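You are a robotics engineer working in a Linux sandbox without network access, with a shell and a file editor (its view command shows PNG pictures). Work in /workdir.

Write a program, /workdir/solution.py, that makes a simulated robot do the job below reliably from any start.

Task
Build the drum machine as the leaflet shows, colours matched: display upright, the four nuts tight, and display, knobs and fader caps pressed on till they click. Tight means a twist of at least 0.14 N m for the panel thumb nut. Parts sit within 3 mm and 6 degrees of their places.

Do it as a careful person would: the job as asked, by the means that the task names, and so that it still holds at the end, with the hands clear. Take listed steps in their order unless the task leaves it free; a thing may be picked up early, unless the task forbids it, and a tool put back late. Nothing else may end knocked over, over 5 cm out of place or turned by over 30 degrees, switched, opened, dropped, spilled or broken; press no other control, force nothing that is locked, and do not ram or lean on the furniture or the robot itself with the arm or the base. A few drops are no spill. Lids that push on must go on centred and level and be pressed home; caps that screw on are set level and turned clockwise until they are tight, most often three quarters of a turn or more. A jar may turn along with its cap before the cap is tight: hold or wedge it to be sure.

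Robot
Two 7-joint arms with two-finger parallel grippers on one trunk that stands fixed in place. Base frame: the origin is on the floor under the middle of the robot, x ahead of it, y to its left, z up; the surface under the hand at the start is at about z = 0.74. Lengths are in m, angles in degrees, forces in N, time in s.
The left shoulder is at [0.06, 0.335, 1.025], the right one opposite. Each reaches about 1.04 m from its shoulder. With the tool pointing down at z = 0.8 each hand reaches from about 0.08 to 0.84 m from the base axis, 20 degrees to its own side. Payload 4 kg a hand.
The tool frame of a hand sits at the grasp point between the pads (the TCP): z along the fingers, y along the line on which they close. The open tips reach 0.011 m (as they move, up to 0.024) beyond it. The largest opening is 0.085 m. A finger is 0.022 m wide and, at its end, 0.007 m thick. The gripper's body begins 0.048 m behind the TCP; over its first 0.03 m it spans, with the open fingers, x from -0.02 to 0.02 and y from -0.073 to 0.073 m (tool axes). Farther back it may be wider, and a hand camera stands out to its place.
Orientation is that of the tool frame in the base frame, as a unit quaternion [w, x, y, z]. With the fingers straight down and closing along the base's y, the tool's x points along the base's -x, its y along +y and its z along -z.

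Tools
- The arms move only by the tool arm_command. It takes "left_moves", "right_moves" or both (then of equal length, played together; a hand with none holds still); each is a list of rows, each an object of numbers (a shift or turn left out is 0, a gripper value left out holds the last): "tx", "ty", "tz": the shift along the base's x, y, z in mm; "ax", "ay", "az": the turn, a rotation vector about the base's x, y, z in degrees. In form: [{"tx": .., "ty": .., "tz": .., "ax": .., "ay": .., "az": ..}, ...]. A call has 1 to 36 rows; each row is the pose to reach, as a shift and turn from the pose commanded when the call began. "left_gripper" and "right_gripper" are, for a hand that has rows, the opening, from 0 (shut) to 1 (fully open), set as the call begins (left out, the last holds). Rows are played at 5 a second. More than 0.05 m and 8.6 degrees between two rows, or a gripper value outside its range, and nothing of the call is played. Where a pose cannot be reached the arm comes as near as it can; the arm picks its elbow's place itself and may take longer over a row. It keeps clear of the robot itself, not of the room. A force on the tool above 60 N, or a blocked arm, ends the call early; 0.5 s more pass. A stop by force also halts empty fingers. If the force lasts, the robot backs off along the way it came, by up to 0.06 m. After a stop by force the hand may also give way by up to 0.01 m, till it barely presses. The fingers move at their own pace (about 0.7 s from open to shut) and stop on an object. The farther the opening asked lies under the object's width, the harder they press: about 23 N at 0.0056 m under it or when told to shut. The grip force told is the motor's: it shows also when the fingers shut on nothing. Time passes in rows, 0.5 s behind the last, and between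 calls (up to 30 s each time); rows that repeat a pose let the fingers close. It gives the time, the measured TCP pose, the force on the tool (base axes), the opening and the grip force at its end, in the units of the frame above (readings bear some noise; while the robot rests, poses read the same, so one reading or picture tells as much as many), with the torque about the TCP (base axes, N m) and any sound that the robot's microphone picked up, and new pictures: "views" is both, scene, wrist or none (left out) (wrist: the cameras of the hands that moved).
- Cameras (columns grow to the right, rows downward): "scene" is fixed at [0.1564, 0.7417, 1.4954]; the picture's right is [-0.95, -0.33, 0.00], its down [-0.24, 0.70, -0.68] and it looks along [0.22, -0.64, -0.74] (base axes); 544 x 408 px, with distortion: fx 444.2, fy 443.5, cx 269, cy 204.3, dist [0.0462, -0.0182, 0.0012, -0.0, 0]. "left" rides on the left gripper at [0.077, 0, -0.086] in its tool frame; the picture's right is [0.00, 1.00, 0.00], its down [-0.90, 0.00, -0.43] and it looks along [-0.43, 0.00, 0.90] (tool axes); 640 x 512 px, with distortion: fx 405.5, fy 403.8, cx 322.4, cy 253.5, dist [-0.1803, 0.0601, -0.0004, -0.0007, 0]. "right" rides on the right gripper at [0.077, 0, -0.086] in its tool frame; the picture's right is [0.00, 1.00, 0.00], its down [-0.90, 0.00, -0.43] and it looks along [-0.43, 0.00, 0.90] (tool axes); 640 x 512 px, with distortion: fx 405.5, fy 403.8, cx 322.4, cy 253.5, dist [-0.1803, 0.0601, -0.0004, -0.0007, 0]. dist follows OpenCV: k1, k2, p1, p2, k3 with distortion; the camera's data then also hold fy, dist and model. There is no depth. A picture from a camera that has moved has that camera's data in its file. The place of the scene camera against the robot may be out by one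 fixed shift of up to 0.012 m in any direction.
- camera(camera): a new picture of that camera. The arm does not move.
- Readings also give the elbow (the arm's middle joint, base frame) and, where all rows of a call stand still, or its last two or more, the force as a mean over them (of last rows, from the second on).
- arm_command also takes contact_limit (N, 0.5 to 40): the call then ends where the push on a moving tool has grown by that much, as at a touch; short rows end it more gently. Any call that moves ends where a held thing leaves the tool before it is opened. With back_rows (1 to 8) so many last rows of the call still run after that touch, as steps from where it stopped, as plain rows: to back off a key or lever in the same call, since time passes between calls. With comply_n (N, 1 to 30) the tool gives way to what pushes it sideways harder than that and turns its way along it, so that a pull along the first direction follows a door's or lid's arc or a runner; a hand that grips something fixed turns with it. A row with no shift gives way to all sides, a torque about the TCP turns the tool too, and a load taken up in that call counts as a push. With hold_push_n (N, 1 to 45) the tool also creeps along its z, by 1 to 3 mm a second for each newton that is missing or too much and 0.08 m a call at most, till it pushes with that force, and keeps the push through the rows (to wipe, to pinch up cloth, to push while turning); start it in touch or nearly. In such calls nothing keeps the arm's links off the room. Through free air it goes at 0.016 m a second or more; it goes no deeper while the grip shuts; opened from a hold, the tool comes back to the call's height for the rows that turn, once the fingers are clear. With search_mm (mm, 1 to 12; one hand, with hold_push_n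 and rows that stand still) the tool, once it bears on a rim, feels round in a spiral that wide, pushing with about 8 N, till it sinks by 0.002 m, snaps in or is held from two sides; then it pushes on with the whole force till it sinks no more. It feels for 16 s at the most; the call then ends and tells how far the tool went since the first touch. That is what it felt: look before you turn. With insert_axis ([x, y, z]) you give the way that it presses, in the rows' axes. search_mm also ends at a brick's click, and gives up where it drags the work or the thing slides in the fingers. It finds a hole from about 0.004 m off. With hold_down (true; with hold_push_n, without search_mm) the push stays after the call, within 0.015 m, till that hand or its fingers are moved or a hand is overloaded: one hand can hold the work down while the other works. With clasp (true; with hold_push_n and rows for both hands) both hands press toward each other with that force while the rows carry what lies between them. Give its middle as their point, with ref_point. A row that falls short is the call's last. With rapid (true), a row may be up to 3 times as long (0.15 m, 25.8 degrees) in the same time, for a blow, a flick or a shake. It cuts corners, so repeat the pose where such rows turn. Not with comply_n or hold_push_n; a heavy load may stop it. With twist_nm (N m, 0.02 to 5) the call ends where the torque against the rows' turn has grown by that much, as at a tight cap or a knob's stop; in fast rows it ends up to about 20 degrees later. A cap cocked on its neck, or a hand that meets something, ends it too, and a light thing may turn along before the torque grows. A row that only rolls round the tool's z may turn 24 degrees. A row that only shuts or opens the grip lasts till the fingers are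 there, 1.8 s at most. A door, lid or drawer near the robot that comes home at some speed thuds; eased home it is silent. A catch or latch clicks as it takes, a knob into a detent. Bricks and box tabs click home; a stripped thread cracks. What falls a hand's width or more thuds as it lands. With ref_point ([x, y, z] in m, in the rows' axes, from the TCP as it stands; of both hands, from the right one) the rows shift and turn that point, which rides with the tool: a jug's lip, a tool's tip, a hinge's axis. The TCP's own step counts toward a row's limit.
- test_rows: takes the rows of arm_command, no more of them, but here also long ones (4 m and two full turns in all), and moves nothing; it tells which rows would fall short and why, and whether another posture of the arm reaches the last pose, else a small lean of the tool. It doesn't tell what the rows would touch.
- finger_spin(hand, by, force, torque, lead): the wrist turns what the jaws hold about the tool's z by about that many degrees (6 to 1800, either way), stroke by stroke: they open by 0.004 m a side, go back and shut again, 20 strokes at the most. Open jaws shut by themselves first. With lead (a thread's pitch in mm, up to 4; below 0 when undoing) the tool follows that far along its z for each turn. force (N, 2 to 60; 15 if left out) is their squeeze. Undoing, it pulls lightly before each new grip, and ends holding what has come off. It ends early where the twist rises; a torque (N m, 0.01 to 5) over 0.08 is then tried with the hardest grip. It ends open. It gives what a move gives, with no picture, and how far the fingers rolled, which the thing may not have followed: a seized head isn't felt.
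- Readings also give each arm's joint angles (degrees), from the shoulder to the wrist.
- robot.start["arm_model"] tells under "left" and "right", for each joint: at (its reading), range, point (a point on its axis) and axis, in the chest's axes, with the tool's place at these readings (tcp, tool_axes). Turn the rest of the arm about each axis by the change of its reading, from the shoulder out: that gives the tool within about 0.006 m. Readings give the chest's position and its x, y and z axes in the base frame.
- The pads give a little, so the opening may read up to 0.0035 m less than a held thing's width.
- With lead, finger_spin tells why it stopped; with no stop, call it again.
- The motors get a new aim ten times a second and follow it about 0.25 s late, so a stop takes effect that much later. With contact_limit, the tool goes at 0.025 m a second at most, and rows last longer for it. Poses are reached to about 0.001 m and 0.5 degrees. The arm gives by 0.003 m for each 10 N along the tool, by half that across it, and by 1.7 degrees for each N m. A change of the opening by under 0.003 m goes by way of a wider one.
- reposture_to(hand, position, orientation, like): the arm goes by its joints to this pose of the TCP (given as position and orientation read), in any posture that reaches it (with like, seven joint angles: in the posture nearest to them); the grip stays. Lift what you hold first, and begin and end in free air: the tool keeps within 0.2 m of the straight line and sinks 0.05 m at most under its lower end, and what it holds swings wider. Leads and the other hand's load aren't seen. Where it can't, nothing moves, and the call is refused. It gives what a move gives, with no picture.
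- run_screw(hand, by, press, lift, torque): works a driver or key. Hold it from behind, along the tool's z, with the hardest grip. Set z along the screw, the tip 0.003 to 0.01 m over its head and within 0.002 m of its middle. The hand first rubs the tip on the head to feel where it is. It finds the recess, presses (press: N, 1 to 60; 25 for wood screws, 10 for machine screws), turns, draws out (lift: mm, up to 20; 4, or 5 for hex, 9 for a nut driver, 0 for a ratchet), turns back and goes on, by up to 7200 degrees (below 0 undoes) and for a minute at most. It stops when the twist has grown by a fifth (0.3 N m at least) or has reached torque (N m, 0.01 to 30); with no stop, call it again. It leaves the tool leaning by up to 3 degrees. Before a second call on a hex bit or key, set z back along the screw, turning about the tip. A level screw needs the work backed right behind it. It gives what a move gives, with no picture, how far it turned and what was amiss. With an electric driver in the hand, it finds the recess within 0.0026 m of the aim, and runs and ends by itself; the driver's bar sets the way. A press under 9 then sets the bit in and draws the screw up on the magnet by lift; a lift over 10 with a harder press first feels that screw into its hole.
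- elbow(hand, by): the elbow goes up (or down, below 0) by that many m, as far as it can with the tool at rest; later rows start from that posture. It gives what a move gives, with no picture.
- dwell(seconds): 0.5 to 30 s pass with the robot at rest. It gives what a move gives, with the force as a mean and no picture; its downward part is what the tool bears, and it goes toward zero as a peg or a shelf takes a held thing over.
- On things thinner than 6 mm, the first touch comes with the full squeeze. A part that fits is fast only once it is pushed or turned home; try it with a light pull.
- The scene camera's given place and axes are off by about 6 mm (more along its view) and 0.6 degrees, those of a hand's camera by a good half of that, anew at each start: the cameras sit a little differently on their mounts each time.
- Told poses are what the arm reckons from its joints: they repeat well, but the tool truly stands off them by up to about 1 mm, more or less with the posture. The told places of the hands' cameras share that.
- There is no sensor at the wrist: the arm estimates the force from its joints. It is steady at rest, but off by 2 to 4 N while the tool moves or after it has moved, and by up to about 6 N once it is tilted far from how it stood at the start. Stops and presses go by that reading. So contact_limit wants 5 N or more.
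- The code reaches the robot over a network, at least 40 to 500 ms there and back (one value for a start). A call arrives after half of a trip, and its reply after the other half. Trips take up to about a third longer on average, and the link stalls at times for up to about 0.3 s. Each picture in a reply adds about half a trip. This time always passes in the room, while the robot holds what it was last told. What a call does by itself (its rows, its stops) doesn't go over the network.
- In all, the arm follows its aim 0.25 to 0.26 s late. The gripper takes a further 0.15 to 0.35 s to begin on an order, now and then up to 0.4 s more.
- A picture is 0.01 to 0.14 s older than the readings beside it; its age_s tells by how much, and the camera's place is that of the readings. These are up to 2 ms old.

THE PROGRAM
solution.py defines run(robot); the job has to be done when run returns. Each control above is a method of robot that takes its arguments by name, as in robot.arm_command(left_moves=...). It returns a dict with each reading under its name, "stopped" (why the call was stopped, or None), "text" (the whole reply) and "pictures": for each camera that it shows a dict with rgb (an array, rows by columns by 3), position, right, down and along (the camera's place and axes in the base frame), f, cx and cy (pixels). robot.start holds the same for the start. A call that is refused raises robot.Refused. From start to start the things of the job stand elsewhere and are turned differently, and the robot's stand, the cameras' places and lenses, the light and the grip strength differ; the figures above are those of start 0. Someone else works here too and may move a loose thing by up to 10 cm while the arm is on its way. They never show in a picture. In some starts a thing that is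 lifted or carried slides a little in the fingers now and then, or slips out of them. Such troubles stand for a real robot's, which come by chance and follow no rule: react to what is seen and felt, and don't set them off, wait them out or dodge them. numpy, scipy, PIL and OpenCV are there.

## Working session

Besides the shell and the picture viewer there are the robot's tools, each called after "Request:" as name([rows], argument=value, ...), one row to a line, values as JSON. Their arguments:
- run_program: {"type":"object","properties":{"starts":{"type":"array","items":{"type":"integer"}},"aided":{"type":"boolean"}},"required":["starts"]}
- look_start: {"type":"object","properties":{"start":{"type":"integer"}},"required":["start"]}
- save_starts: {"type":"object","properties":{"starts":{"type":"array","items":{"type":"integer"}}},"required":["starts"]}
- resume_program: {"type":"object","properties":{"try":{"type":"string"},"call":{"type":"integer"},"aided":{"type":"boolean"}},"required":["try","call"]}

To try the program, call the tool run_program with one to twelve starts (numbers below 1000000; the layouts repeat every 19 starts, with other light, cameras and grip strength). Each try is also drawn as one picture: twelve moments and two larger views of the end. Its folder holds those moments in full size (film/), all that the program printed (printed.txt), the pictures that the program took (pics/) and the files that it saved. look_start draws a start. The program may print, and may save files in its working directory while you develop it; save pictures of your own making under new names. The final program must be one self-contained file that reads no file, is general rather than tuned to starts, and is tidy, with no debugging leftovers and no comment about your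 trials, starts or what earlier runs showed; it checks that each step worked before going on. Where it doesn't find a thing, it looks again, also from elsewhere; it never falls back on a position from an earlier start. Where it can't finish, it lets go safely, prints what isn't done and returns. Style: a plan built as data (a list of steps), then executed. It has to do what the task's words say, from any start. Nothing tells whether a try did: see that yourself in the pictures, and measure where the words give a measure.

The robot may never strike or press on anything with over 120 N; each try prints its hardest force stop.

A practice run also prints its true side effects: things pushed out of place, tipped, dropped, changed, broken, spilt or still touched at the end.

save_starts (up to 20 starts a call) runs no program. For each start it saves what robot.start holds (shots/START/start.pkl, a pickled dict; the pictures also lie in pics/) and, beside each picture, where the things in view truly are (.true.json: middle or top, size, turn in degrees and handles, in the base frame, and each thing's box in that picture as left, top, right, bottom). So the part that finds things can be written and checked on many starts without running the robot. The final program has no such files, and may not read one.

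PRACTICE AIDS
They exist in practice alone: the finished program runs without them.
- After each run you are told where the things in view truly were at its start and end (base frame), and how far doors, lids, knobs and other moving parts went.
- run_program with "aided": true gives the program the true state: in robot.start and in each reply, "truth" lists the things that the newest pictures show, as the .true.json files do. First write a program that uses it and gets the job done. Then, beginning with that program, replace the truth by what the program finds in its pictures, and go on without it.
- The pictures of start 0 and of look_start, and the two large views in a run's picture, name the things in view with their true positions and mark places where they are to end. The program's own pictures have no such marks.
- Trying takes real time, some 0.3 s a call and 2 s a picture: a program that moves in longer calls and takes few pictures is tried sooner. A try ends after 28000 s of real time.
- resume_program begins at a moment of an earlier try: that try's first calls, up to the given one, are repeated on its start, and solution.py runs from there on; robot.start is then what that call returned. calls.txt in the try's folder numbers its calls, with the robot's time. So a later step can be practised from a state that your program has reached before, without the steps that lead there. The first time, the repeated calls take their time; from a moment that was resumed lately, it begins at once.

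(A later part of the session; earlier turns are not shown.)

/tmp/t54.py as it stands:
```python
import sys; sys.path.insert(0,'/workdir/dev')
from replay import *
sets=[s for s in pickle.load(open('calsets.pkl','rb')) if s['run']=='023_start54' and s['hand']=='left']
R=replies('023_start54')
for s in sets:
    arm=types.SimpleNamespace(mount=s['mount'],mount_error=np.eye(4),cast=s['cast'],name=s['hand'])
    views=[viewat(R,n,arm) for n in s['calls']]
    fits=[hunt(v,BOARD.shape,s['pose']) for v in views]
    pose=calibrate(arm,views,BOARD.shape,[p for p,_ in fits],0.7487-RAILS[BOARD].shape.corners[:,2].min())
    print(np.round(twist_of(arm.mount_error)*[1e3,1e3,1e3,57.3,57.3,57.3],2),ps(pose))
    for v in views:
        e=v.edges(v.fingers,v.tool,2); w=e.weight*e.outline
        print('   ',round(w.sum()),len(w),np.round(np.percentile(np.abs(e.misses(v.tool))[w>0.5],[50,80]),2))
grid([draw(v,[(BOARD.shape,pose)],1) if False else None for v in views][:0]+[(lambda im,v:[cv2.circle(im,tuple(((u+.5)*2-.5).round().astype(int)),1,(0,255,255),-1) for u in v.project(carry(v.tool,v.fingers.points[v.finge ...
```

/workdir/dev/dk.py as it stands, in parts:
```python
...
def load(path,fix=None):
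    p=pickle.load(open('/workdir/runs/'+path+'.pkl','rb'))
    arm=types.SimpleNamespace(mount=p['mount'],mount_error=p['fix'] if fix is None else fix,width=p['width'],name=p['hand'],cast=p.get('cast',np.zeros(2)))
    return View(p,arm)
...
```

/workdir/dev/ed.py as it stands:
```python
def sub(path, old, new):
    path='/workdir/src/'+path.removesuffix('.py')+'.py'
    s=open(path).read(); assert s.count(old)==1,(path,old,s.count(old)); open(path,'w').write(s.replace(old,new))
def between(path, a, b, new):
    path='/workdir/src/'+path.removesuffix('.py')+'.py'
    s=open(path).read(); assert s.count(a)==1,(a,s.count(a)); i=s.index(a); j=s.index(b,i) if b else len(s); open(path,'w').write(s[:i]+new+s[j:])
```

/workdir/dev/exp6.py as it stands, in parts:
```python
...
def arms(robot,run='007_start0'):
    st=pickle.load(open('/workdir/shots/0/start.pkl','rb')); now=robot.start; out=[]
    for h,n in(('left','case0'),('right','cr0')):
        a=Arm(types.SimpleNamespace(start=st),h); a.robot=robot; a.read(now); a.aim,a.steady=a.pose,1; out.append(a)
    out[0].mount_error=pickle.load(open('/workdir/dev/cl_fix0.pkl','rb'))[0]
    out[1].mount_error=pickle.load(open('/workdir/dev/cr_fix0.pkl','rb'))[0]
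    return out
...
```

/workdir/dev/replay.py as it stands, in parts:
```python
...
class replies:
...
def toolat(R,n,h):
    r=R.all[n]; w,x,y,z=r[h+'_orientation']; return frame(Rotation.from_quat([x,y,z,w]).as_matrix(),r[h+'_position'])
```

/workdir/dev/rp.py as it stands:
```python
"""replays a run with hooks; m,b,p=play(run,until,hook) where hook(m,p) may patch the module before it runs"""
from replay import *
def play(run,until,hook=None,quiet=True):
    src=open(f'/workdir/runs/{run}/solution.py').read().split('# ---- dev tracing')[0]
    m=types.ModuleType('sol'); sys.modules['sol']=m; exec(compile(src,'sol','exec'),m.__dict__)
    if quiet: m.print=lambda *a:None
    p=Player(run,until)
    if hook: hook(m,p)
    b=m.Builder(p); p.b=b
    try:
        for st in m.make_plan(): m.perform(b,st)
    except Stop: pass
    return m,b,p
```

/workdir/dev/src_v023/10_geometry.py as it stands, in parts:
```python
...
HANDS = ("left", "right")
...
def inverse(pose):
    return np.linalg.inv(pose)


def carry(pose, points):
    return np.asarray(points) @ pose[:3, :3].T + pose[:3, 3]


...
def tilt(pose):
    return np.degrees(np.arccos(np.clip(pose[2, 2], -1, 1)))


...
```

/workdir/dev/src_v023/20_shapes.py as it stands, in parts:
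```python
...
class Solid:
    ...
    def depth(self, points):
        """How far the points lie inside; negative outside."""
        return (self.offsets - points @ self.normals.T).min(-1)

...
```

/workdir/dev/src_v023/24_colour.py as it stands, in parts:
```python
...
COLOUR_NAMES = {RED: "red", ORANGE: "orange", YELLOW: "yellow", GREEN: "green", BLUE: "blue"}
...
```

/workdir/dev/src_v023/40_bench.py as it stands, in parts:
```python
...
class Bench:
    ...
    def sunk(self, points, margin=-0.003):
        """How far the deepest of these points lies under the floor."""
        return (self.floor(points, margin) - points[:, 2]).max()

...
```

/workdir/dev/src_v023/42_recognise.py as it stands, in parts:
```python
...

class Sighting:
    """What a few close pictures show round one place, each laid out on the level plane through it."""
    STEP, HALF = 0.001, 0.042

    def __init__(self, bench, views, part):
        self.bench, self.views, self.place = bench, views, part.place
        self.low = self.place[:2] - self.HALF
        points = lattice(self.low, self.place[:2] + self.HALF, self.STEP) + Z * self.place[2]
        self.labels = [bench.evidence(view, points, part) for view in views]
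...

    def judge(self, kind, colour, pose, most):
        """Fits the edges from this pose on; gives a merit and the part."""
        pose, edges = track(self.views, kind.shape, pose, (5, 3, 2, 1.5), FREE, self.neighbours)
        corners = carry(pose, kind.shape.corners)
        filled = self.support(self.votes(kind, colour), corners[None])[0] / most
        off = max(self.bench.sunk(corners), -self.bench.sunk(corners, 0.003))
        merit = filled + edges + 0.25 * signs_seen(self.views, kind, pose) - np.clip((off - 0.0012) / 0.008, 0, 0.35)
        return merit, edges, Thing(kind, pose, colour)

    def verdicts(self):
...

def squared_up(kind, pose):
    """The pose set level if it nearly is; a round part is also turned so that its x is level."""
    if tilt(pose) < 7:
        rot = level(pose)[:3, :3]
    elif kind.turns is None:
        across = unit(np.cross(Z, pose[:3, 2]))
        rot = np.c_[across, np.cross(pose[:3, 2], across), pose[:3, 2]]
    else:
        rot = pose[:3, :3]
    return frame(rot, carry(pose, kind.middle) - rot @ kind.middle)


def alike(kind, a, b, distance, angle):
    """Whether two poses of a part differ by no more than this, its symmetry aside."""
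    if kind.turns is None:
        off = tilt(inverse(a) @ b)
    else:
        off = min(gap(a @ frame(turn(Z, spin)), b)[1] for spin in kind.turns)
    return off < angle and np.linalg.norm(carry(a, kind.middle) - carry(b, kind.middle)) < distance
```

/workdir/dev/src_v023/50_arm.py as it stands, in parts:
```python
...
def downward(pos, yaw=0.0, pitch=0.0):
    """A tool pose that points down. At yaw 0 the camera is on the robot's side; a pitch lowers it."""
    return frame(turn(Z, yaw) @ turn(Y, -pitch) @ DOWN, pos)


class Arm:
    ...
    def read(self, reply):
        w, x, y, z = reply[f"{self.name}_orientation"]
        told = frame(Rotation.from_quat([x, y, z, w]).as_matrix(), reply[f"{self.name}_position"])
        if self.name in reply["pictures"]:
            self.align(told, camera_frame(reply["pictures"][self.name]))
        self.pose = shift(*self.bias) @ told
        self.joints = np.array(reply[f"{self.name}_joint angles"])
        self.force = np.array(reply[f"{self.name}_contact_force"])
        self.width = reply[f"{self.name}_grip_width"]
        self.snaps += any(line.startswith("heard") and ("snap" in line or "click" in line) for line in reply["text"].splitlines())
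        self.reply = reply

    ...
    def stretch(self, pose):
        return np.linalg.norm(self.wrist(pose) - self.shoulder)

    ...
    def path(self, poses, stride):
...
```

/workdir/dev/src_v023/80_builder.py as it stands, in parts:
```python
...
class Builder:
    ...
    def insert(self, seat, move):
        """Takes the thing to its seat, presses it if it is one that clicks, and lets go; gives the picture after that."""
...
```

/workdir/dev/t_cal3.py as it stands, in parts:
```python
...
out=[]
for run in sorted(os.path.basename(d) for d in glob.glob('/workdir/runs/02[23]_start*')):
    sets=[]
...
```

View /workdir/view/a.png

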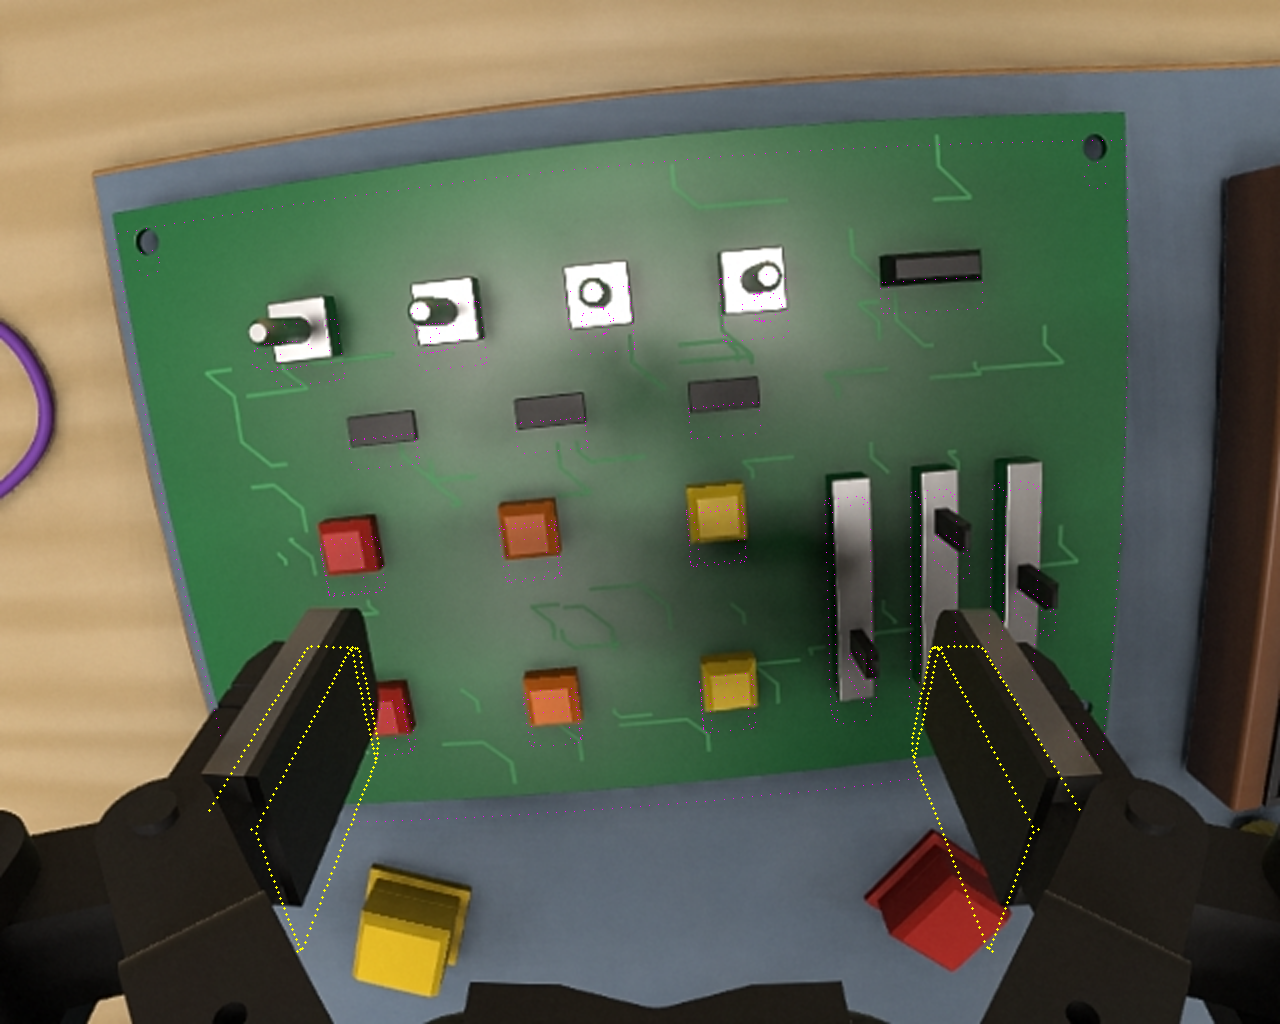

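```bash
cd /workdir/dev; sed -i "s/^    fits=\[hunt/    for v in views: v.arm=arm\n    fits=[hunt/" /tmp/t54.py; python3 /tmp/t54.py
```

```text
[-1.3   5.87  0.58 -0.16  0.18 -0.22] [562.5  282.83 763.03] hd -90.27 tilt 0.17
    204 417 [0.53 0.88]
    208 417 [0.57 0.88]
    214 417 [0.61 0.92]
    217 417 [0.59 0.89]
    222 417 [0.61 1.18]
[-1.06  5.96  0.54 -0.15  0.1  -0.13] [562.51 282.83 763.03] hd -90.38 tilt 0.13
    188 415 [0.44 0.68]
    203 415 [0.48 0.89]
    208 415 [0.49 0.94]
    198 415 [0.5  0.66]
    204 415 [0.49 0.75]
[-0.57  5.84  0.53 -0.17  0.    0.09] [562.49 282.78 762.99] hd -90.62 tilt 0.14
    198 418 [0.84 1.1 ]
    207 418 [0.81 1.11]
    211 418 [0.74 1.07]
    209 418 [0.73 1.09]
    215 418 [0.83 1.1 ]
[-1.27  6.03  0.38 -0.14  0.17 -0.16] [562.55 282.84 763.08] hd -90.33 tilt 0.16
    181 415 [0.45 0.71]
    192 415 [0.44 0.77]
    198 415 [0.5  0.75]
    194 415 [0.48 0.69]
    196 415 [0.52 0.74]
```

View /workdir/view/a.png

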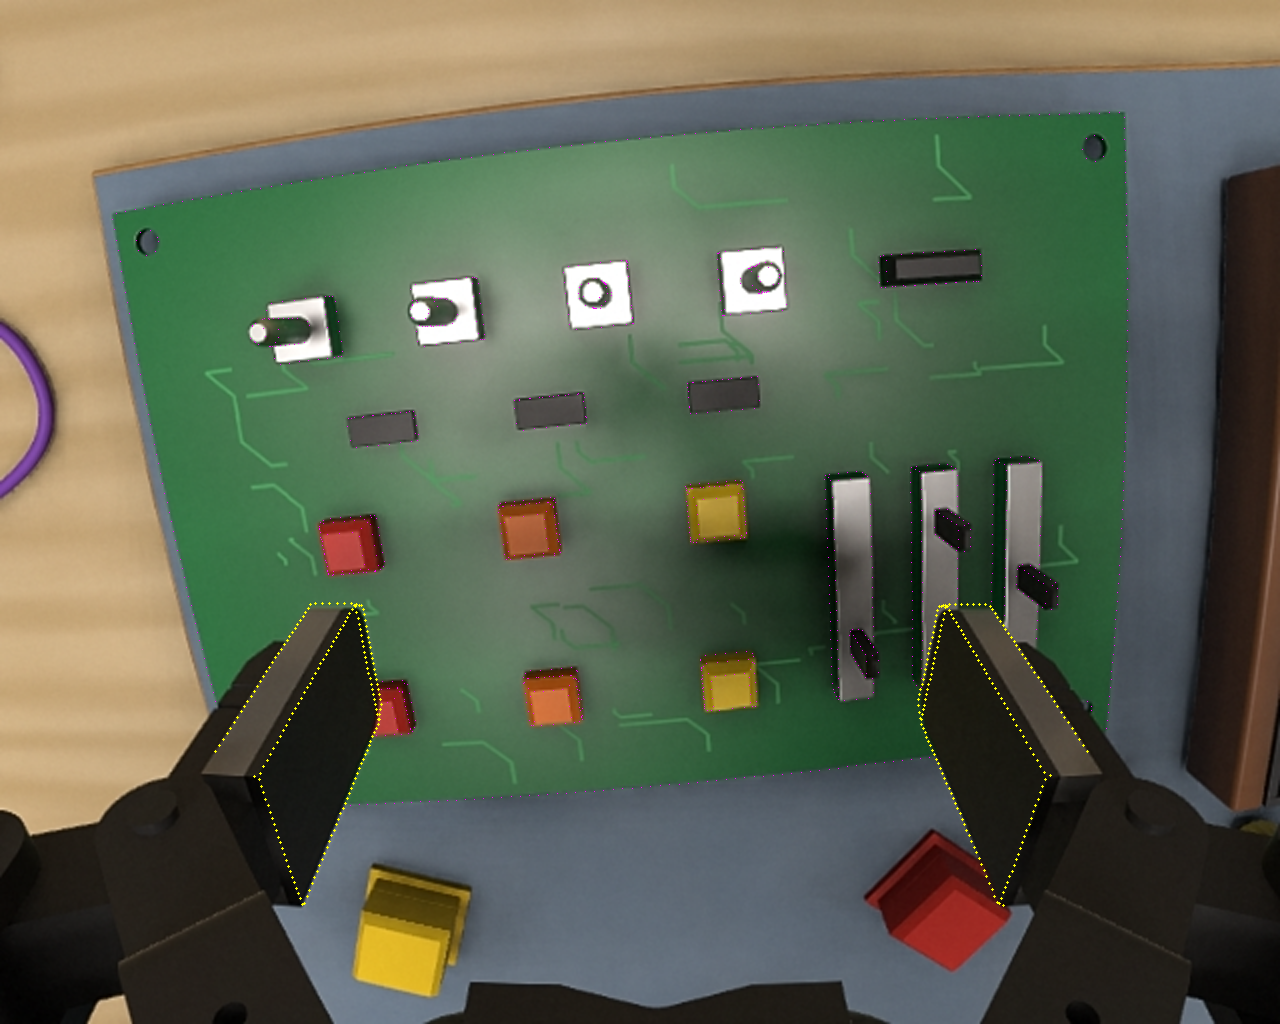

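```bash
cd /workdir; ls shots | tr '\n' ' '; echo; python3 - <<'EOF'
import json,glob,os
print(open(glob.glob('/workdir/shots/9/pics/*scene.true.json')[0]).read()[:1500])
EOF
for r in 023_start47 023_start50; do grep -n "stock\|STEP fit the panel" -A3 runs/$r/log.txt | cut -c1-200 | head -24; done; cat dev/mc.py | head -60
```

```text
0 1 10 11 12 13 14 15 16 17 18 2 3 4 5 6 7 8 9 
{"time_s": 0.0, "things": [{"name": "drum machine case", "centre": [0.608, 0.144, 0.769], "size": [0.27, 0.172, 0.04], "yaw": -90.0, "tilt": 0, "foot_top_z": [0.749, 0.789], "box": [227, 125, 348, 211]}, {"name": "drum circuit board", "centre": [0.629, 0.434, 0.776], "size": [0.24, 0.16, 0.03], "yaw": -90.0, "tilt": 0, "foot_top_z": [0.761, 0.791], "box": [162, 89, 259, 150]}, {"name": "red drum pad", "centre": [0.404, 0.296, 0.759], "size": [0.031, 0.031, 0.021], "yaw": 24.0, "tilt": 0, "foot_top_z": [0.749, 0.77], "box": [185, 178, 201, 192]}, {"name": "orange drum pad", "centre": [0.517, 0.574, 0.758], "size": [0.031, 0.031, 0.021], "yaw": 160.0, "tilt": 26, "foot_top_z": [0.74, 0.777], "box": [143, 114, 157, 126]}, {"name": "yellow drum pad", "centre": [0.426, 0.544, 0.759], "size": [0.031, 0.031, 0.021], "yaw": 129.0, "tilt": 0, "foot_top_z": [0.749, 0.77], "box": [126, 134, 140, 147]}, {"name": "red drum pad", "centre": [0.397, 0.483, 0.759], "size": [0.031, 0.031, 0.021], "yaw": 146.0, "tilt": 0, "foot_top_z": [0.749, 0.77], "box": [134, 148, 148, 163]}, {"name": "orange drum pad", "centre": [0.336, 0.327, 0.75], "size": [0.031, 0.031, 0.021], "yaw": 177.0, "tilt": 0, "foot_top_z": [0.74, 0.761], "box": [157, 190, 174, 206]}, {"name": "yellow drum pad", "centre": [0.348, 0.048, 0.75], "size": [0.031, 0.031, 0.021], "yaw": 69.0, "tilt": 0, "foot_top_z": [0.74, 0.761], "box": [246, 242,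 264, 260]}, {"name": "drum machine panel", "centre": [0.624, -0.146, 0.777], "size": 
9:[104 #24]   case [608.3, 143.9, 748.7] hd-90.3 t0.0 stock 21: k20@399,119 k16@404,-130 k16@347,-25 k15@426,-222 r35@398,483 r34@404,297 r20@465,-187 r17@393,111 o38@334,329 o35@518,573 o26@743,615 o
10-[104 #24] STEP make the case ready
11-[110 #25]   lettering True
12-[110 #25] STEP fit the board
--
103:[529 #163]   case [608.5, 144.0, 750.0] hd-90.3 t0.0 stock 20: o9@690,-323 r18@467,-188 k15@409,-130 k15@350,-24 k15@428,-222 k16@407,120 r17@395,114 y20@350,-114 y19@418,405 y19@355,227 y18@506,4
104-[547 #166]     seen 2v at [407, 120, 758]: 1.29 e0.36  display [398, 113, 755] t3 | 1.24 e0.48  display [398, 112, 755] t17
105-[552 #167]     seen 3v at [407, 120, 758]: 1.59 e0.41  display [399, 113, 755] t5 | 1.44 e0.51  display [398, 113, 756] t6
106-[552 #167]   plan  display [399, 113, 757] t0: left seat cost0.4 w0.022/0.030 lean0
--
114:[578 #177] STEP fit the panel
115-[578 #177]   plan  panel [623, -146, 777] t0: none
116-[578 #177]   plan  panel [623, -146, 777] t0: none
117-[596 #181]     measure>deck s0.91 [-0.2, 0.4, -0.4] hd-0.0 t0.3
--
155:[674 #208] FAILED STEP fit the panel
156-[685 #210]     reposture right  [300.6, -580.3, 1030.2] F [0.0, -0.7, 0.7] w 0.0853 []
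157-[685 #210] END cpu 33
7:[100 #22]   case [641.4, 154.7, 748.7] hd-88.8 t0.0 stock 19: k18@539,-149 k16@532,-218 k15@476,27 k9@653,-264 r34@436,398 r32@495,544 r20@437,-218 r16@391,97 o35@410,566 o34@442,200 y36@410,501 y31
8-[100 #22] STEP make the case ready
9-[111 #24]     seen 2v at [520, 38, 758]: 2.02 e0.82 yellow knob [519, 38, 758] t0 | 1.62 e0.86 yellow knob [519, 38, 756] t180
10-[111 #24]   removal yellow knob [519, 38, 758] t0: [500.0, -58.0, 749.2] hd0.0 t0.0
--
105:[453 #146] STEP fit the panel
106-[453 #146]   plan  panel [666, -135, 777] t0: none
107-[467 #149]     seen 2v at [653, -264, 757]: 0.83 e0.16  display [678, -265, 742] t104 | 0.81 e0.16  fader cap [683, -265, 748] t156
108-[471 #150]     seen 3v at [653, -264, 757]: 0.79 e0.18  fader cap [676, -265, 749] t149 | 0.77 e0.12  display [678, -265, 743] t69
--
157:[598 #197] FAILED STEP fit the panel
158-[603 #198] END cpu 28
"""planner Monte-Carlo"""
import sys; sys.path.insert(0,'/workdir/dev')
from mock import *
KINDS={k.name:k for k in SMALL_KINDS+(CASE,BOARD,PANEL,MAT)}
def ps(T): return f"{np.round(T[:3,3]*1000).astype(int).tolist()} t{tilt(T):.0f}"
def loadrig(run):
    w=pickle.load(open(f'/workdir/dev/bench_{run}.pkl','rb')); rig=Rig(types.SimpleNamespace(start=pickle.load(open('/workdir/shots/0/start.pkl','rb')))); B=rig.bench
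    def th(t): return Thing(KINDS.get(t[0]),*t[1:])
    B.mat,B.ends,B.clutter=th(w['mat']),w['ends'],w['clutter']; B.large={KINDS[t[0]]:th(t) for t in w['large']}; B.rests={KINDS[k]:Thing(RAILS[KINDS[k]],p) for k,p in w['rests'].items()}; B.parts=[th(t) for t in w['parts']]; rig.parked={rig.arms[1]}
    return rig
def chain(rig,thing,seat,verbose=True):
    out=[]; start=thing.pose
    for n in range(5):
        t=time.time(); m=Planner(rig,thing).next_move(seat); bold=''
        if m is None: m=Planner(rig,thing,bold=True).next_move(seat); bold='B'
        if m is None: out.append(f'NONE({time.time()-t:.1f}s)'); break
        out.append(f"{bold}{m.arm.name[0]} lean{lean_of(thing.pose@m.grip.pose):.0f}>"+('seat' if m.seating else f"{lean_of(m.goal@m.grip.pose):.0f} {ps(m.goal)}")+f"({time.time()-t:.1f}s)")
        if m.seating: break
        low=carry(m.goal,thing.kind.shape.corners)[:,2].min(); thing.pose=squared_up(thing.kind,shift(z=rig.bench.mat.pose[2,3]-low)@m.goal)
    thing.pose=start
    return out
if __name__=='__main__':
    for run,kind,base,at in (('020_start3',NUT,PANEL,(-112,-72,0)),('020_start8',PAD,BOARD,(16,-50,0)),('020_start10',NUT,PANEL,(112,72,0))):
        rig=loadrig(run); B=rig.bench
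        for p in B.parts:
            if p.kind is kind and not p.fitted: print(run,ps(p.pose),chain(rig,p,B.large[base].pose@shift(*np.array(at)*MM)))
        print([(p.kind and p.kind.name,np.round(p.place*1e3).astype(int).tolist()) for p in B.parts if not p.fitted])
```

```bash
cd /workdir/dev; cat > /tmp/lay.py <<'EOF'
import sys,json; sys.path.insert(0,'/workdir/dev')
from dk import *
for s in range(19):
    th=json.load(open(glob.glob(f'/workdir/shots/{s}/pics/*scene.true.json')[0]))['things']
    d={t['name']:t for t in th}
    st=pickle.load(open(f'/workdir/shots/{s}/start.pkl','rb')); arms=[Arm(types.SimpleNamespace(start=st),h) for h in HANDS]
    c,b,p=(d[n] for n in ('drum machine case','drum circuit board','drum machine panel'))
    def st_(pt,z): return [round(a.stretch(downward(np.r_[pt[:2],z])),3) for a in arms]
    print(s,'case',c['centre'][:2],c['yaw'],'board',b['centre'][:2],b['yaw'],'panel',p['centre'][:2],p['yaw'],'| B',st_(b['centre'],.763+.02+.05),st_(c['centre'],.763+.02+.032),'P',st_(p['centre'],.763+.02+.05),st_(c['centre'],.778+.02+.0435), np.round(arms[0].shoulder,3),round(arms[0].length,3))
EOF
python3 /tmp/lay.py; sed -n 8,22p ../runs/023_start50/log.txt | cut -c1-200
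```

```text
0 case [0.53, 0.04] -90.0 board [0.55, 0.33] -90.0 panel [0.547, -0.25] -90.0 | B [np.float64(0.504), np.float64(0.836)] [np.float64(0.564), np.float64(0.612)] P [np.float64(0.77), np.float64(0.511)] [np.float64(0.569), np.float64(0.616)] [0.06  0.335 1.025] 0.31
1 case [0.48, -0.06] -90.0 board [0.5, 0.23] -90.0 panel [0.497, -0.35] -90.0 | B [np.float64(0.466), np.float64(0.724)] [np.float64(0.584), np.float64(0.51)] P [np.float64(0.82), np.float64(0.451)] [np.float64(0.589), np.float64(0.516)] [0.062 0.335 1.025] 0.31
2 case [0.595, 0.098] -89.0 board [0.612, 0.388] -89.0 panel [0.615, -0.192] -89.0 | B [np.float64(0.564), np.float64(0.917)] [np.float64(0.586), np.float64(0.695)] P [np.float64(0.765), np.float64(0.584)] [np.float64(0.592), np.float64(0.699)] [0.064 0.326 1.025] 0.31
3 case [0.62, 0.004] -95.0 board [0.6, 0.28] -90.0 panel [0.597, -0.3] -90.0 | B [np.float64(0.555), np.float64(0.828)] [np.float64(0.658), np.float64(0.664)] P [np.float64(0.84), np.float64(0.553)] [np.float64(0.662), np.float64(0.668)] [0.06  0.335 1.025] 0.31
4 case [0.53, 0.14] -90.0 board [0.55, 0.43] -90.0 panel [0.547, -0.15] -90.0 | B [np.float64(0.513), np.float64(0.917)] [np.float64(0.519), np.float64(0.677)] P [np.float64(0.698), np.float64(0.535)] [np.float64(0.525), np.float64(0.681)] [0.06  0.335 1.025] 0.31
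5 case [0.53, 0.09] -90.0 board [0.55, 0.38] -90.0 panel [0.547, -0.2] -90.0 | B [np.float64(0.504), np.float64(0.875)] [np.float64(0.532), np.float64(0.642)] P [np.float64(0.724), np.float64(0.519)] [np.float64(0.538), np.float64(0.646)] [0.063 0.326 1.025] 0.31
6 case [0.48, -0.01] -90.0 board [0.5, 0.28] -90.0 panel [0.497, -0.3] -90.0 | B [np.float64(0.458), np.float64(0.763)] [np.float64(0.552), np.float64(0.538)] P [np.float64(0.78), np.float64(0.451)] [np.float64(0.558), np.float64(0.544)] [0.061 0.335 1.025] 0.31
7 case [0.53, 0.14] -90.0 board [0.55, 0.43] -90.0 panel [0.547, -0.15] -90.0 | B [np.float64(0.513), np.float64(0.913)] [np.float64(0.519), np.float64(0.673)] P [np.float64(0.698), np.float64(0.531)] [np.float64(0.524), np.float64(0.677)] [0.06  0.336 1.025] 0.31
8 case [0.591, 0.126] 88.0 board [0.6, 0.43] -90.0 panel [0.597, -0.15] -90.0 | B [np.float64(0.558), np.float64(0.942)] [np.float64(0.577), np.float64(0.708)] P [np.float64(0.731), np.float64(0.577)] [np.float64(0.582), np.float64(0.712)] [0.063 0.335 1.025] 0.31
9 case [0.608, 0.144] -90.0 board [0.629, 0.434] -90.0 panel [0.624, -0.146] -90.0 | B [np.float64(0.587), np.float64(0.963)] [np.float64(0.587), np.float64(0.734)] P [np.float64(0.749), np.float64(0.606)] [np.float64(0.592), np.float64(0.738)] [0.062 0.335 1.025] 0.31
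10 case [0.68, -0.01] -90.0 board [0.7, 0.28] -90.0 panel [0.697, -0.3] -90.0 | B [np.float64(0.652), np.float64(0.897)] [np.float64(0.715), np.float64(0.709)] P [np.float64(0.906), np.float64(0.651)] [np.float64(0.72), np.float64(0.714)] [0.061 0.335 1.025] 0.31
11 case [0.5, -0.014] -89.0 board [0.515, 0.276] -89.0 panel [0.522, -0.304] -89.0 | B [np.float64(0.473), np.float64(0.772)] [np.float64(0.57), np.float64(0.556)] P [np.float64(0.797), np.float64(0.481)] [np.float64(0.575), np.float64(0.561)] [0.061 0.335 1.025] 0.31
12 case [0.642, 0.155] -89.0 board [0.656, 0.445] -89.0 panel [0.665, -0.135] -89.0 | B [np.float64(0.621), np.float64(0.989)] [np.float64(0.62), np.float64(0.768)] P [np.float64(0.777), np.float64(0.648)] [np.float64(0.625), np.float64(0.772)] [0.057 0.334 1.025] 0.31
13 case [0.58, -0.01] -90.0 board [0.6, 0.28] -90.0 panel [0.597, -0.3] -90.0 | B [np.float64(0.554), np.float64(0.828)] [np.float64(0.631), np.float64(0.624)] P [np.float64(0.839), np.float64(0.554)] [np.float64(0.636), np.float64(0.628)] [0.061 0.335 1.025] 0.31
14 case [0.53, 0.09] -90.0 board [0.55, 0.38] -90.0 panel [0.547, -0.2] -90.0 | B [np.float64(0.51), np.float64(0.875)] [np.float64(0.542), np.float64(0.642)] P [np.float64(0.735), np.float64(0.519)] [np.float64(0.548), np.float64(0.646)] [0.056 0.334 1.025] 0.31
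15 case [0.53, 0.09] -90.0 board [0.55, 0.38] -90.0 panel [0.547, -0.2] -90.0 | B [np.float64(0.506), np.float64(0.876)] [np.float64(0.54), np.float64(0.643)] P [np.float64(0.734), np.float64(0.521)] [np.float64(0.545), np.float64(0.647)] [0.059 0.335 1.025] 0.31
16 case [0.541, -0.006] -90.0 board [0.563, 0.284] -90.0 panel [0.556, -0.296] -90.0 | B [np.float64(0.52), np.float64(0.808)] [np.float64(0.599), np.float64(0.594)] P [np.float64(0.812), np.float64(0.515)] [np.float64(0.604), np.float64(0.599)] [0.059 0.335 1.025] 0.31
17 case [0.53, 0.09] -90.0 board [0.55, 0.38] -90.0 panel [0.547, -0.2] -90.0 | B [np.float64(0.507), np.float64(0.876)] [np.float64(0.541), np.float64(0.643)] P [np.float64(0.734), np.float64(0.522)] [np.float64(0.546), np.float64(0.648)] [0.059 0.335 1.025] 0.31
18 case [0.633, 0.038] -90.0 board [0.654, 0.328] -90.0 panel [0.649, -0.252] -90.0 | B [np.float64(0.605), np.float64(0.899)] [np.float64(0.652), np.float64(0.693)] P [np.float64(0.839), np.float64(0.61)] [np.float64(0.657), np.float64(0.698)] [0.061 0.335 1.025] 0.31
[100 #22] STEP make the case ready
[111 #24]     seen 2v at [520, 38, 758]: 2.02 e0.82 yellow knob [519, 38, 758] t0 | 1.62 e0.86 yellow knob [519, 38, 756] t180
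[111 #24]   removal yellow knob [519, 38, 758] t0: [500.0, -58.0, 749.2] hd0.0 t0.0
[119 #25]     confirm s0.83 [-0.2, -0.2, -0.0] hd-0.7 t0.0
[124 #27]     grasped w0.0176
[137 #33]     confirm>deck s0.75 [-0.1, -0.1, -0.4] hd0.1 t0.0
[142 #35]     grasped w0.0028
[157 #41]     measure>deck s0.80 [0.6, -0.1, -0.7] hd0.0 t0.0
[161 #42]   lettering True
[161 #42] STEP fit the board
[161 #42]   plan  board [656, 445, 776] t0: left seat cost0.5 w0.057/0.065 lean0
[170 #45]     measure>deck s0.84 [0.1, 0.1, 0.1] hd0.0 t0.0
[176 #46]     confirm>deck s0.80 [-0.3, 0.0, -0.2] hd0.0 t0.1
[181 #48]     grasped w0.0568
[185 #50]     in hand [-0.1, -0.3, 0.6] hd0.2 t0.3
```

```bash
cd /workdir/dev; cat > /tmp/lift.py <<'EOF'
import sys,re; sys.path.insert(0,'/workdir/dev')
from replay import *
rows=[]
for d in sorted(glob.glob('/workdir/runs/02[23]_start*')):
    run=os.path.basename(d); R=replies(run); last=''
    for l in open(d+'/log.txt'):
        if 'plan ' in l or 'removal' in l: last=l.split('] ',1)[1].strip()[:50]
        if 'grasped' in l and last:
            n=int(re.search(r'#(\d+)',l).group(1)); a,b=R.all[n],R.all[n+1]
            h=max(HANDS,key=lambda h:abs(b[h+'_position'][2]-a[h+'_position'][2]))
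            dz=(b[h+'_position'][2]-a[h+'_position'][2])*1e3
            rows.append((run,n,last,round(dz,1),np.round(np.array(b[h+'_contact_force']),1),np.round(np.array(b[h+'_contact_force'])-a[h+'_contact_force'],1),b['stopped'])); last=''
small=[r for r in rows if 'board' not in r[2] and 'panel' not in r[2] and r[3]>3]
print(len(small))
for r in sorted(small,key=lambda r:r[3])[:10]: print(*r)
print()
for r in sorted(small,key=lambda r:r[5][2])[:8]: print(*r)
print()
for r in sorted(small,key=lambda r:r[4][2])[:8]: print(*r)
print()
for r in sorted([r for r in rows if r not in small] if False else [r for r in rows if 'board' in r[2] or 'panel' in r[2]],key=lambda r:r[3])[:6]: print(*r)
EOF
python3 /tmp/lift.py
```

```text
404
023_start52 379 plan yellow nut [397, 133, 805] t0: right seat cos 10.1 [  2.8  -1.5 -12.1] [  2.8  -0.4 -13.6] None
023_start52 304 removal yellow knob [457, 202, 789] t170: [400.0,  10.7 [ 1.3 -3.  -8.8] [ 0.2 -1.2 -8.7] None
022_start44 137 plan  display [368, 192, 756] t0: right stage [352 13.8 [ 1.2 -2.   0.2] [ 1.6  0.  -2.8] None
022_start43 55 plan orange pad [374, 350, 759] t0: left seat cost 14.0 [ 0.5  0.6 -1. ] [-1.1 -1.1 -1.7] None
022_start43 100 plan yellow pad [305, 351, 756] t23: right stage [ 14.1 [ 0.3 -3.9  0.6] [ 0.9 -2.  -1. ] None
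022_start43 430 plan  fader cap [363, -46, 755] t89: left stage [3 14.1 [-1.   0.6  0.7] [-0.2 -1.7 -0.6] None
022_start43 461 plan  fader cap [364, -35, 759] t90: left stage [3 14.1 [-2.4  0.4  1.5] [ 1.  -0.3 -3.8] None
023_start41 215 plan yellow nut [410, 22, 758] t90: left stage [40 14.2 [-1.1  1.3 -1.2] [-0.3 -0.2 -0.6] None
022_start39 45 plan red pad [239, -10, 750] t0: left seat cost1.6 14.3 [-0.6  0.   1.4] [-1.8  1.2  0.6] None
023_start46 339 plan yellow nut [406, 391, 755] t0: left seat cost 14.3 [-0.2  1.4 -0.4] [ 0.8  1.3 -2.1] None

023_start52 379 plan yellow nut [397, 133, 805] t0: right seat cos 10.1 [  2.8  -1.5 -12.1] [  2.8  -0.4 -13.6] None
023_start52 304 removal yellow knob [457, 202, 789] t170: [400.0,  10.7 [ 1.3 -3.  -8.8] [ 0.2 -1.2 -8.7] None
023_start52 337 plan yellow nut [380, -30, 756] t0: right seat cos 15.2 [ 1.2 -1.1 -3. ] [ 0.2 -0.6 -4.8] None
023_start41 274 plan yellow nut [330, -85, 746] t0: left seat cost 15.0 [ 0.3 -1.4 -2.7] [ 1.6 -1.1 -4.6] None
023_start49 455 plan blue knob [368, -77, 758] t0: right seat cost 15.2 [ 0.4  0.3 -2.8] [ 0.5  1.  -4.6] None
023_start48 319 plan yellow nut [504, 18, 755] t0: left seat cost0 14.4 [ 1.5 -0.1 -2.9] [ 0.1 -0.3 -4.3] None
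023_start49 101 plan yellow pad [372, 142, 759] t0: left seat cost 14.9 [ 1.2 -1.5 -2.6] [ 0.7 -0.6 -4.1] None
023_start52 172 plan yellow nut [305, 317, 748] t22: right stage [ 15.3 [ 1.6  0.5 -3.2] [ 1.5  2.4 -4. ] None

023_start52 379 plan yellow nut [397, 133, 805] t0: right seat cos 10.1 [  2.8  -1.5 -12.1] [  2.8  -0.4 -13.6] None
023_start52 304 removal yellow knob [457, 202, 789] t170: [400.0,  10.7 [ 1.3 -3.  -8.8] [ 0.2 -1.2 -8.7] None
023_start50 116 plan yellow pad [409, 500, 756] t22: left seat cos 15.0 [-1.   1.  -3.8] [ 0.5  1.7 -0.4] None
023_start41 430 plan  fader cap [372, -150, 756] t0: left seat cos 15.5 [-0.5 -0.7 -3.6] [ 0.3 -0.1 -3.9] None
023_start52 290 plan yellow nut [356, 105, 755] t0: right seat cos 15.0 [ 1.3 -1.5 -3.5] [ 1.2 -0.2 -3.8] None
023_start56 419 plan  fader cap [745, 44, 756] t0: left stage [500 15.8 [ 1.8 -1.  -3.3] [ 3.5 -0.7 -2.7] None
023_start52 172 plan yellow nut [305, 317, 748] t22: right stage [ 15.3 [ 1.6  0.5 -3.2] [ 1.5  2.4 -4. ] None
022_start45 130 plan  display [360, -15, 757] t0: right seat cost0 15.2 [-0.3 -0.3 -3. ] [-0.7 -0.2 -1.9] None

023_start38 30 plan  board [550, 330, 776] t0: left seat cost0.4  14.2 [ 0.1 -0.2 -2.3] [ 0.6 -1.  -2.7] None
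023_start49 175 plan  panel [521, -302, 777] t0: right seat cost0. 14.2 [-0.4  1.1 -3.5] [ 0.8  0.9 -3.4] None
023_start48 82 plan  board [701, 280, 776] t0: left seat cost0.9  14.3 [ 0.6  0.  -3.4] [-0.9  1.1 -5.4] None
023_start55 30 plan  board [549, 380, 776] t0: left seat cost0.4  14.5 [-0.7 -0.1 -1.6] [-2.5  0.8 -5. ] None
022_start45 30 plan  board [550, 430, 776] t0: left seat cost0.4  14.6 [-0.1  0.5 -1.8] [-0.2  1.4 -4. ] None
023_start46 188 plan  panel [597, -152, 778] t0: right seat cost2. 14.6 [ 0.5 -0.7 -2.6] [ 0.8 -0.2 -3.6] None
```

```bash
cd /workdir; awk '/#28[0-9]\]|#29[0-9]\]|#30[0-9]\]|#31[0-2]\]/' runs/023_start52/log.txt | cut -c1-230; grep -n "knob.*t1[5-8][0-9]" runs/023_start49/log.txt runs/023_start51/log.txt | grep "seen" | grep ", 7[89][0-9]\]" | cut -c1-220
```

```text
[892 #281]     reposture right  [361.6, 97.6, 911.8] F [-0.2, -1.3, 1.0] w 0.0182 []
[906 #287]     seen 2v at [356, 106, 756]: 1.78 e0.66 yellow nut [356, 105, 755] t2 | 1.20 e0.37 yellow nut [357, 105, 759] t178
[906 #287]   plan yellow nut [356, 105, 755] t0: right seat cost0.0 w0.019/0.027 lean0
[911 #288]     confirm s0.68 [-0.0, -0.4, -0.0] hd-2.7 t0.0
[915 #290]     grasped w0.0186
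[919 #292]     in hand [0.1, 0.0, -2.0] hd-0.0 t0.0
[919 #292]     confirm>deck s0.58 [-0.5, 0.3, 1.6] hd0.5 t0.0
[922 #293]     arm_comma right {'contact_limit': 9} [458.4, 204.5, 818.8] F [-0.4, -1.8, 0.9] w 0.0182 ['stopped in row 9: touch']
[923 #294]     lowered True [-0.6, -1.7, 6.4] hd0.2 t0.3 F[-0.2, -5.0, 4.4]
[927 #296]     looks_seated>deck s0.72 [0.6, 0.8, -0.9] hd0.3 t0.0
[927 #296]     looks_seated s0.81 [2.9, 0.5, -2.5] hd-3.1 t0.0
[927 #296]     does not look seated
[934 #298]     study>deck s0.83 [0.5, -0.0, 0.0] hd0.0 t0.0
[934 #298]     seen 2v at [458, 203, 785]: 1.62 e0.51 yellow knob [457, 201, 788] t171 | 1.61 e0.49 yellow knob [457, 200, 788] t168
[938 #299]     study>deck s0.82 [-0.1, -0.0, 0.0] hd0.0 t0.0
[938 #299]     seen 3v at [458, 203, 785]: 1.58 e0.48 yellow knob [457, 202, 789] t170 | 1.56 e0.46 yellow knob [458, 200, 788] t171
[948 #301]     seen 2v at [396, 67, 758]: 1.76 e0.61 yellow nut [396, 66, 755] t3 | 1.69 e0.54 yellow nut [396, 66, 755] t5
[948 #301]   removal yellow knob [457, 202, 789] t170: [400.0, 10.0, 767.3] hd0.0 t180.0
[952 #302]     confirm s0.33 [0.1, 0.4, 0.1] hd-13.9 t2.5
[956 #304]     grasped w0.0182
[959 #306]     arm_comma right  [417.9, 58.3, 856.7] F [0.0, -0.9, -0.4] w 0.0 ['stopped in row 8: the held thing left the tool']
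[959 #306] !! SETBACK what the hand held has slipped out
[972 #311]   plan yellow nut [396, 66, 755] t0: right seat cost0.0 w0.019/0.027 lean0
[977 #312]     confirm s0.19 [0.2, -0.9, -0.0] hd-0.3 t0.0
[977 #312] !! SETBACK the nut is not where it was
runs/023_start49/log.txt:142:[666 #200]     seen 2v at [570, 100, 784]: 1.42 e0.43 yellow knob [568, 98, 788] t165 | 1.42 e0.69 yellow nut [569, 100, 789] t3
runs/023_start49/log.txt:144:[670 #201]     seen 3v at [570, 100, 784]: 1.46 e0.37 yellow knob [569, 100, 788] t174 | 1.46 e0.63 yellow nut [569, 100, 789] t2
runs/023_start49/log.txt:150:[714 #211]     seen 2v at [571, 100, 788]: 1.46 e0.42 yellow knob [570, 99, 787] t171 | 1.45 e0.42 yellow knob [570, 99, 788] t168
runs/023_start51/log.txt:136:[524 #174]     seen 2v at [653, 101, 784]: 1.52 e0.41 yellow knob [651, 102, 787] t174 | 1.50 e0.39 yellow knob [650, 102, 787] t170
runs/023_start51/log.txt:138:[528 #175]     seen 3v at [653, 101, 784]: 1.45 e0.35 yellow knob [650, 101, 787] t170 | 1.45 e0.34 yellow knob [651, 102, 787] t175
```

```bash
cd /workdir/dev; python3 - <<'EOF'
from ed import *
sub('42_recognise','''    def judge(self, kind, colour, pose, most):''','''    def afloat(self, kind, pose):
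        """How far a part in this pose keeps from all that could bear it."""
        points = carry(pose, np.r_[kind.shape.points, np.outer((0, 1, 2), kind.middle)])
        depths = [solid.depth(carry(inverse(thing.pose), points)).max() for thing in self.neighbours for solid in thing.kind.shape.solids]
        return -max([self.bench.sunk(points, 0.003), *depths])

    def judge(self, kind, colour, pose, most):''')
sub('42_recognise','''        off = max(self.bench.sunk(corners), -self.bench.sunk(corners, 0.003))
''','''        off = max(self.bench.sunk(corners), self.afloat(kind, pose))
''')
EOF
cat > t_judge.py <<'EOF'
"""replays runs and compares the verdicts of the run's judge with those of the present src"""
from rp import *
import re,textwrap,time
src=open('/workdir/src/42_recognise.py').read()
def th(m,t): return f"{m.COLOUR_NAMES.get(t.colour,'')} {t.kind.name} {np.round(t.place*1e3).astype(int).tolist()} t{tilt(t.pose):.0f}"
for run in sys.argv[1:]:
    def hook(m,p):
        ns=dict(m.__dict__); exec(src[src.index('class Sighting'):src.index('def squared_up')],ns)
        rec=m.Sighting.recognise
        def recognise(s):
            old=rec(s)
            n=ns['Sighting'].__new__(ns['Sighting']); n.__dict__.update(s.__dict__)
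            if s.neighbours:
                v=n.verdicts(); n.verdicts=lambda:v
                new=n.recognise()
                same=(old[0] is None)==(new[0] is None) and (old[0] is None or (old[0].kind is new[0].kind and m.alike(old[0].kind,old[0].pose,new[0].pose,.002,8)))
                if not same or old[1]!=new[1]:
                    print(run,p.n,len(s.views),'old',old[0] and th(m,old[0]),old[1],'new',new[0] and th(m,new[0]),new[1],'|',' | '.join(f'{a:.2f} e{e:.2f} {th(m,t)}' for a,e,t in v[:3]),flush=True)
            return old
        m.Sighting.recognise=recognise
    t=time.time(); m,b,p=play(run,len(replies(run).all),hook); print(run,'done',p.n,round(time.time()-t),flush=True)
EOF
(timeout 560 python3 t_judge.py 023_start52 023_start49 023_start55 > /tmp/j1.txt 2>&1 & timeout 560 python3 t_judge.py 023_start51 023_start41 023_start46  > /tmp/j2.txt 2>&1; wait); cut -c1-260 /tmp/j1.txt /tmp/j2.txt
```

```text
023_start52 254 2 old yellow knob [457, 203, 787] t172 False new yellow nut [458, 202, 789] t0 True | 1.87 e0.69 yellow nut [458, 202, 789] t0 | 1.56 e0.39 yellow nut [458, 203, 792] t176 | 1.52 e0.41 yellow knob [457, 203, 787] t172
023_start52 255 3 old yellow knob [458, 202, 788] t171 False new yellow nut [458, 202, 789] t0 True | 1.79 e0.64 yellow nut [458, 202, 789] t0 | 1.77 e0.61 yellow nut [458, 202, 788] t4 | 1.58 e0.40 yellow nut [458, 203, 789] t19
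023_start52 264 2 old yellow knob [458, 203, 788] t171 False new yellow nut [458, 202, 789] t0 True | 1.86 e0.69 yellow nut [458, 202, 789] t0 | 1.58 e0.44 yellow knob [458, 203, 788] t171 | 1.49 e0.40 yellow nut [458, 202, 793] t176
023_start52 265 3 old yellow knob [458, 203, 787] t174 False new yellow nut [458, 202, 789] t0 True | 1.82 e0.65 yellow nut [458, 202, 789] t0 | 1.69 e0.50 yellow nut [458, 202, 789] t13 | 1.53 e0.37 yellow nut [458, 202, 793] t177
023_start52 298 2 old yellow knob [457, 201, 788] t171 False new yellow nut [458, 201, 789] t0 False | 1.80 e0.67 yellow nut [458, 201, 789] t0 | 1.69 e0.53 yellow nut [458, 200, 789] t16 | 1.62 e0.51 yellow knob [457, 201, 788] t171
023_start52 299 3 old yellow knob [457, 202, 789] t170 False new yellow nut [458, 201, 789] t0 True | 1.82 e0.66 yellow nut [458, 201, 789] t0 | 1.77 e0.61 yellow nut [458, 201, 789] t7 | 1.58 e0.48 yellow knob [457, 202, 789] t170
023_start52 370 2 old yellow nut [397, 133, 805] t0 False new yellow nut [397, 133, 805] t0 True | 1.77 e0.64 yellow nut [397, 133, 805] t0 | 1.60 e0.44 yellow nut [398, 133, 805] t20 | 1.44 e0.38 yellow knob [397, 133, 804] t175
023_start52 done 723 98
023_start49 200 2 old yellow knob [568, 98, 788] t165 False new yellow nut [569, 100, 789] t0 True | 1.77 e0.69 yellow nut [569, 100, 789] t0 | 1.77 e0.68 yellow nut [569, 100, 789] t4 | 1.52 e0.43 yellow nut [569, 100, 789] t16
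023_start49 201 3 old yellow knob [569, 100, 788] t174 False new yellow nut [569, 100, 789] t0 True | 1.81 e0.63 yellow nut [569, 100, 789] t0 | 1.79 e0.63 yellow nut [569, 100, 789] t2 | 1.59 e0.37 yellow nut [569, 101, 790] t31
023_start49 211 2 old yellow knob [570, 99, 787] t171 False new yellow nut [571, 100, 788] t0 True | 1.78 e0.70 yellow nut [571, 100, 788] t0 | 1.77 e0.70 yellow nut [571, 100, 788] t4 | 1.46 e0.42 yellow knob [570, 99, 787] t171
023_start49 212 3 old yellow nut [571, 100, 788] t0 False new yellow nut [571, 100, 788] t0 True | 1.84 e0.69 yellow nut [571, 100, 788] t0 | 1.82 e0.67 yellow nut [571, 100, 788] t4 | 1.77 e0.62 yellow nut [571, 100, 788] t4
023_start49 done 498 42
023_start55 done 490 33
023_start51 174 2 old yellow knob [651, 102, 787] t174 False new yellow nut [651, 102, 788] t0 True | 1.74 e0.61 yellow nut [651, 102, 788] t0 | 1.57 e0.41 yellow nut [651, 101, 789] t19 | 1.52 e0.41 yellow knob [651, 102, 787] t174
023_start51 175 3 old yellow knob [650, 101, 788] t170 False new yellow nut [651, 102, 788] t0 False | 1.69 e0.52 yellow nut [651, 102, 788] t0 | 1.60 e0.42 yellow nut [651, 101, 788] t12 | 1.45 e0.35 yellow knob [650, 101, 787] t170
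023_start51 184 2 old None False new yellow nut [652, 101, 789] t24 False | 1.38 e0.32 yellow nut [652, 101, 789] t24 | 1.14 e0.27 yellow nut [650, 101, 792] t161 | 1.02 e0.24 yellow nut [650, 101, 790] t96
023_start51 done 438 42
023_start41 331 3 old None False new yellow nut [684, -115, 790] t56 False | 1.11 e0.37 yellow nut [684, -115, 790] t56 | 1.05 e0.25 yellow nut [684, -114, 789] t111 | 0.92 e0.21 yellow nut [684, -113, 790] t98
023_start41 342 2 old yellow nut [684, -114, 789] t0 False new yellow nut [684, -114, 789] t0 True | 1.84 e0.68 yellow nut [684, -114, 789] t0 | 1.67 e0.49 yellow nut [684, -114, 789] t13 | 1.66 e0.50 yellow nut [684, -113, 789] t9
023_start41 343 3 old yellow nut [684, -114, 789] t0 False new yellow nut [684, -114, 789] t0 True | 1.82 e0.65 yellow nut [684, -114, 789] t0 | 1.81 e0.65 yellow nut [684, -114, 789] t1 | 1.63 e0.44 yellow nut [684, -113, 789] t18
023_start41 done 448 40
023_start46 done 488 36
```

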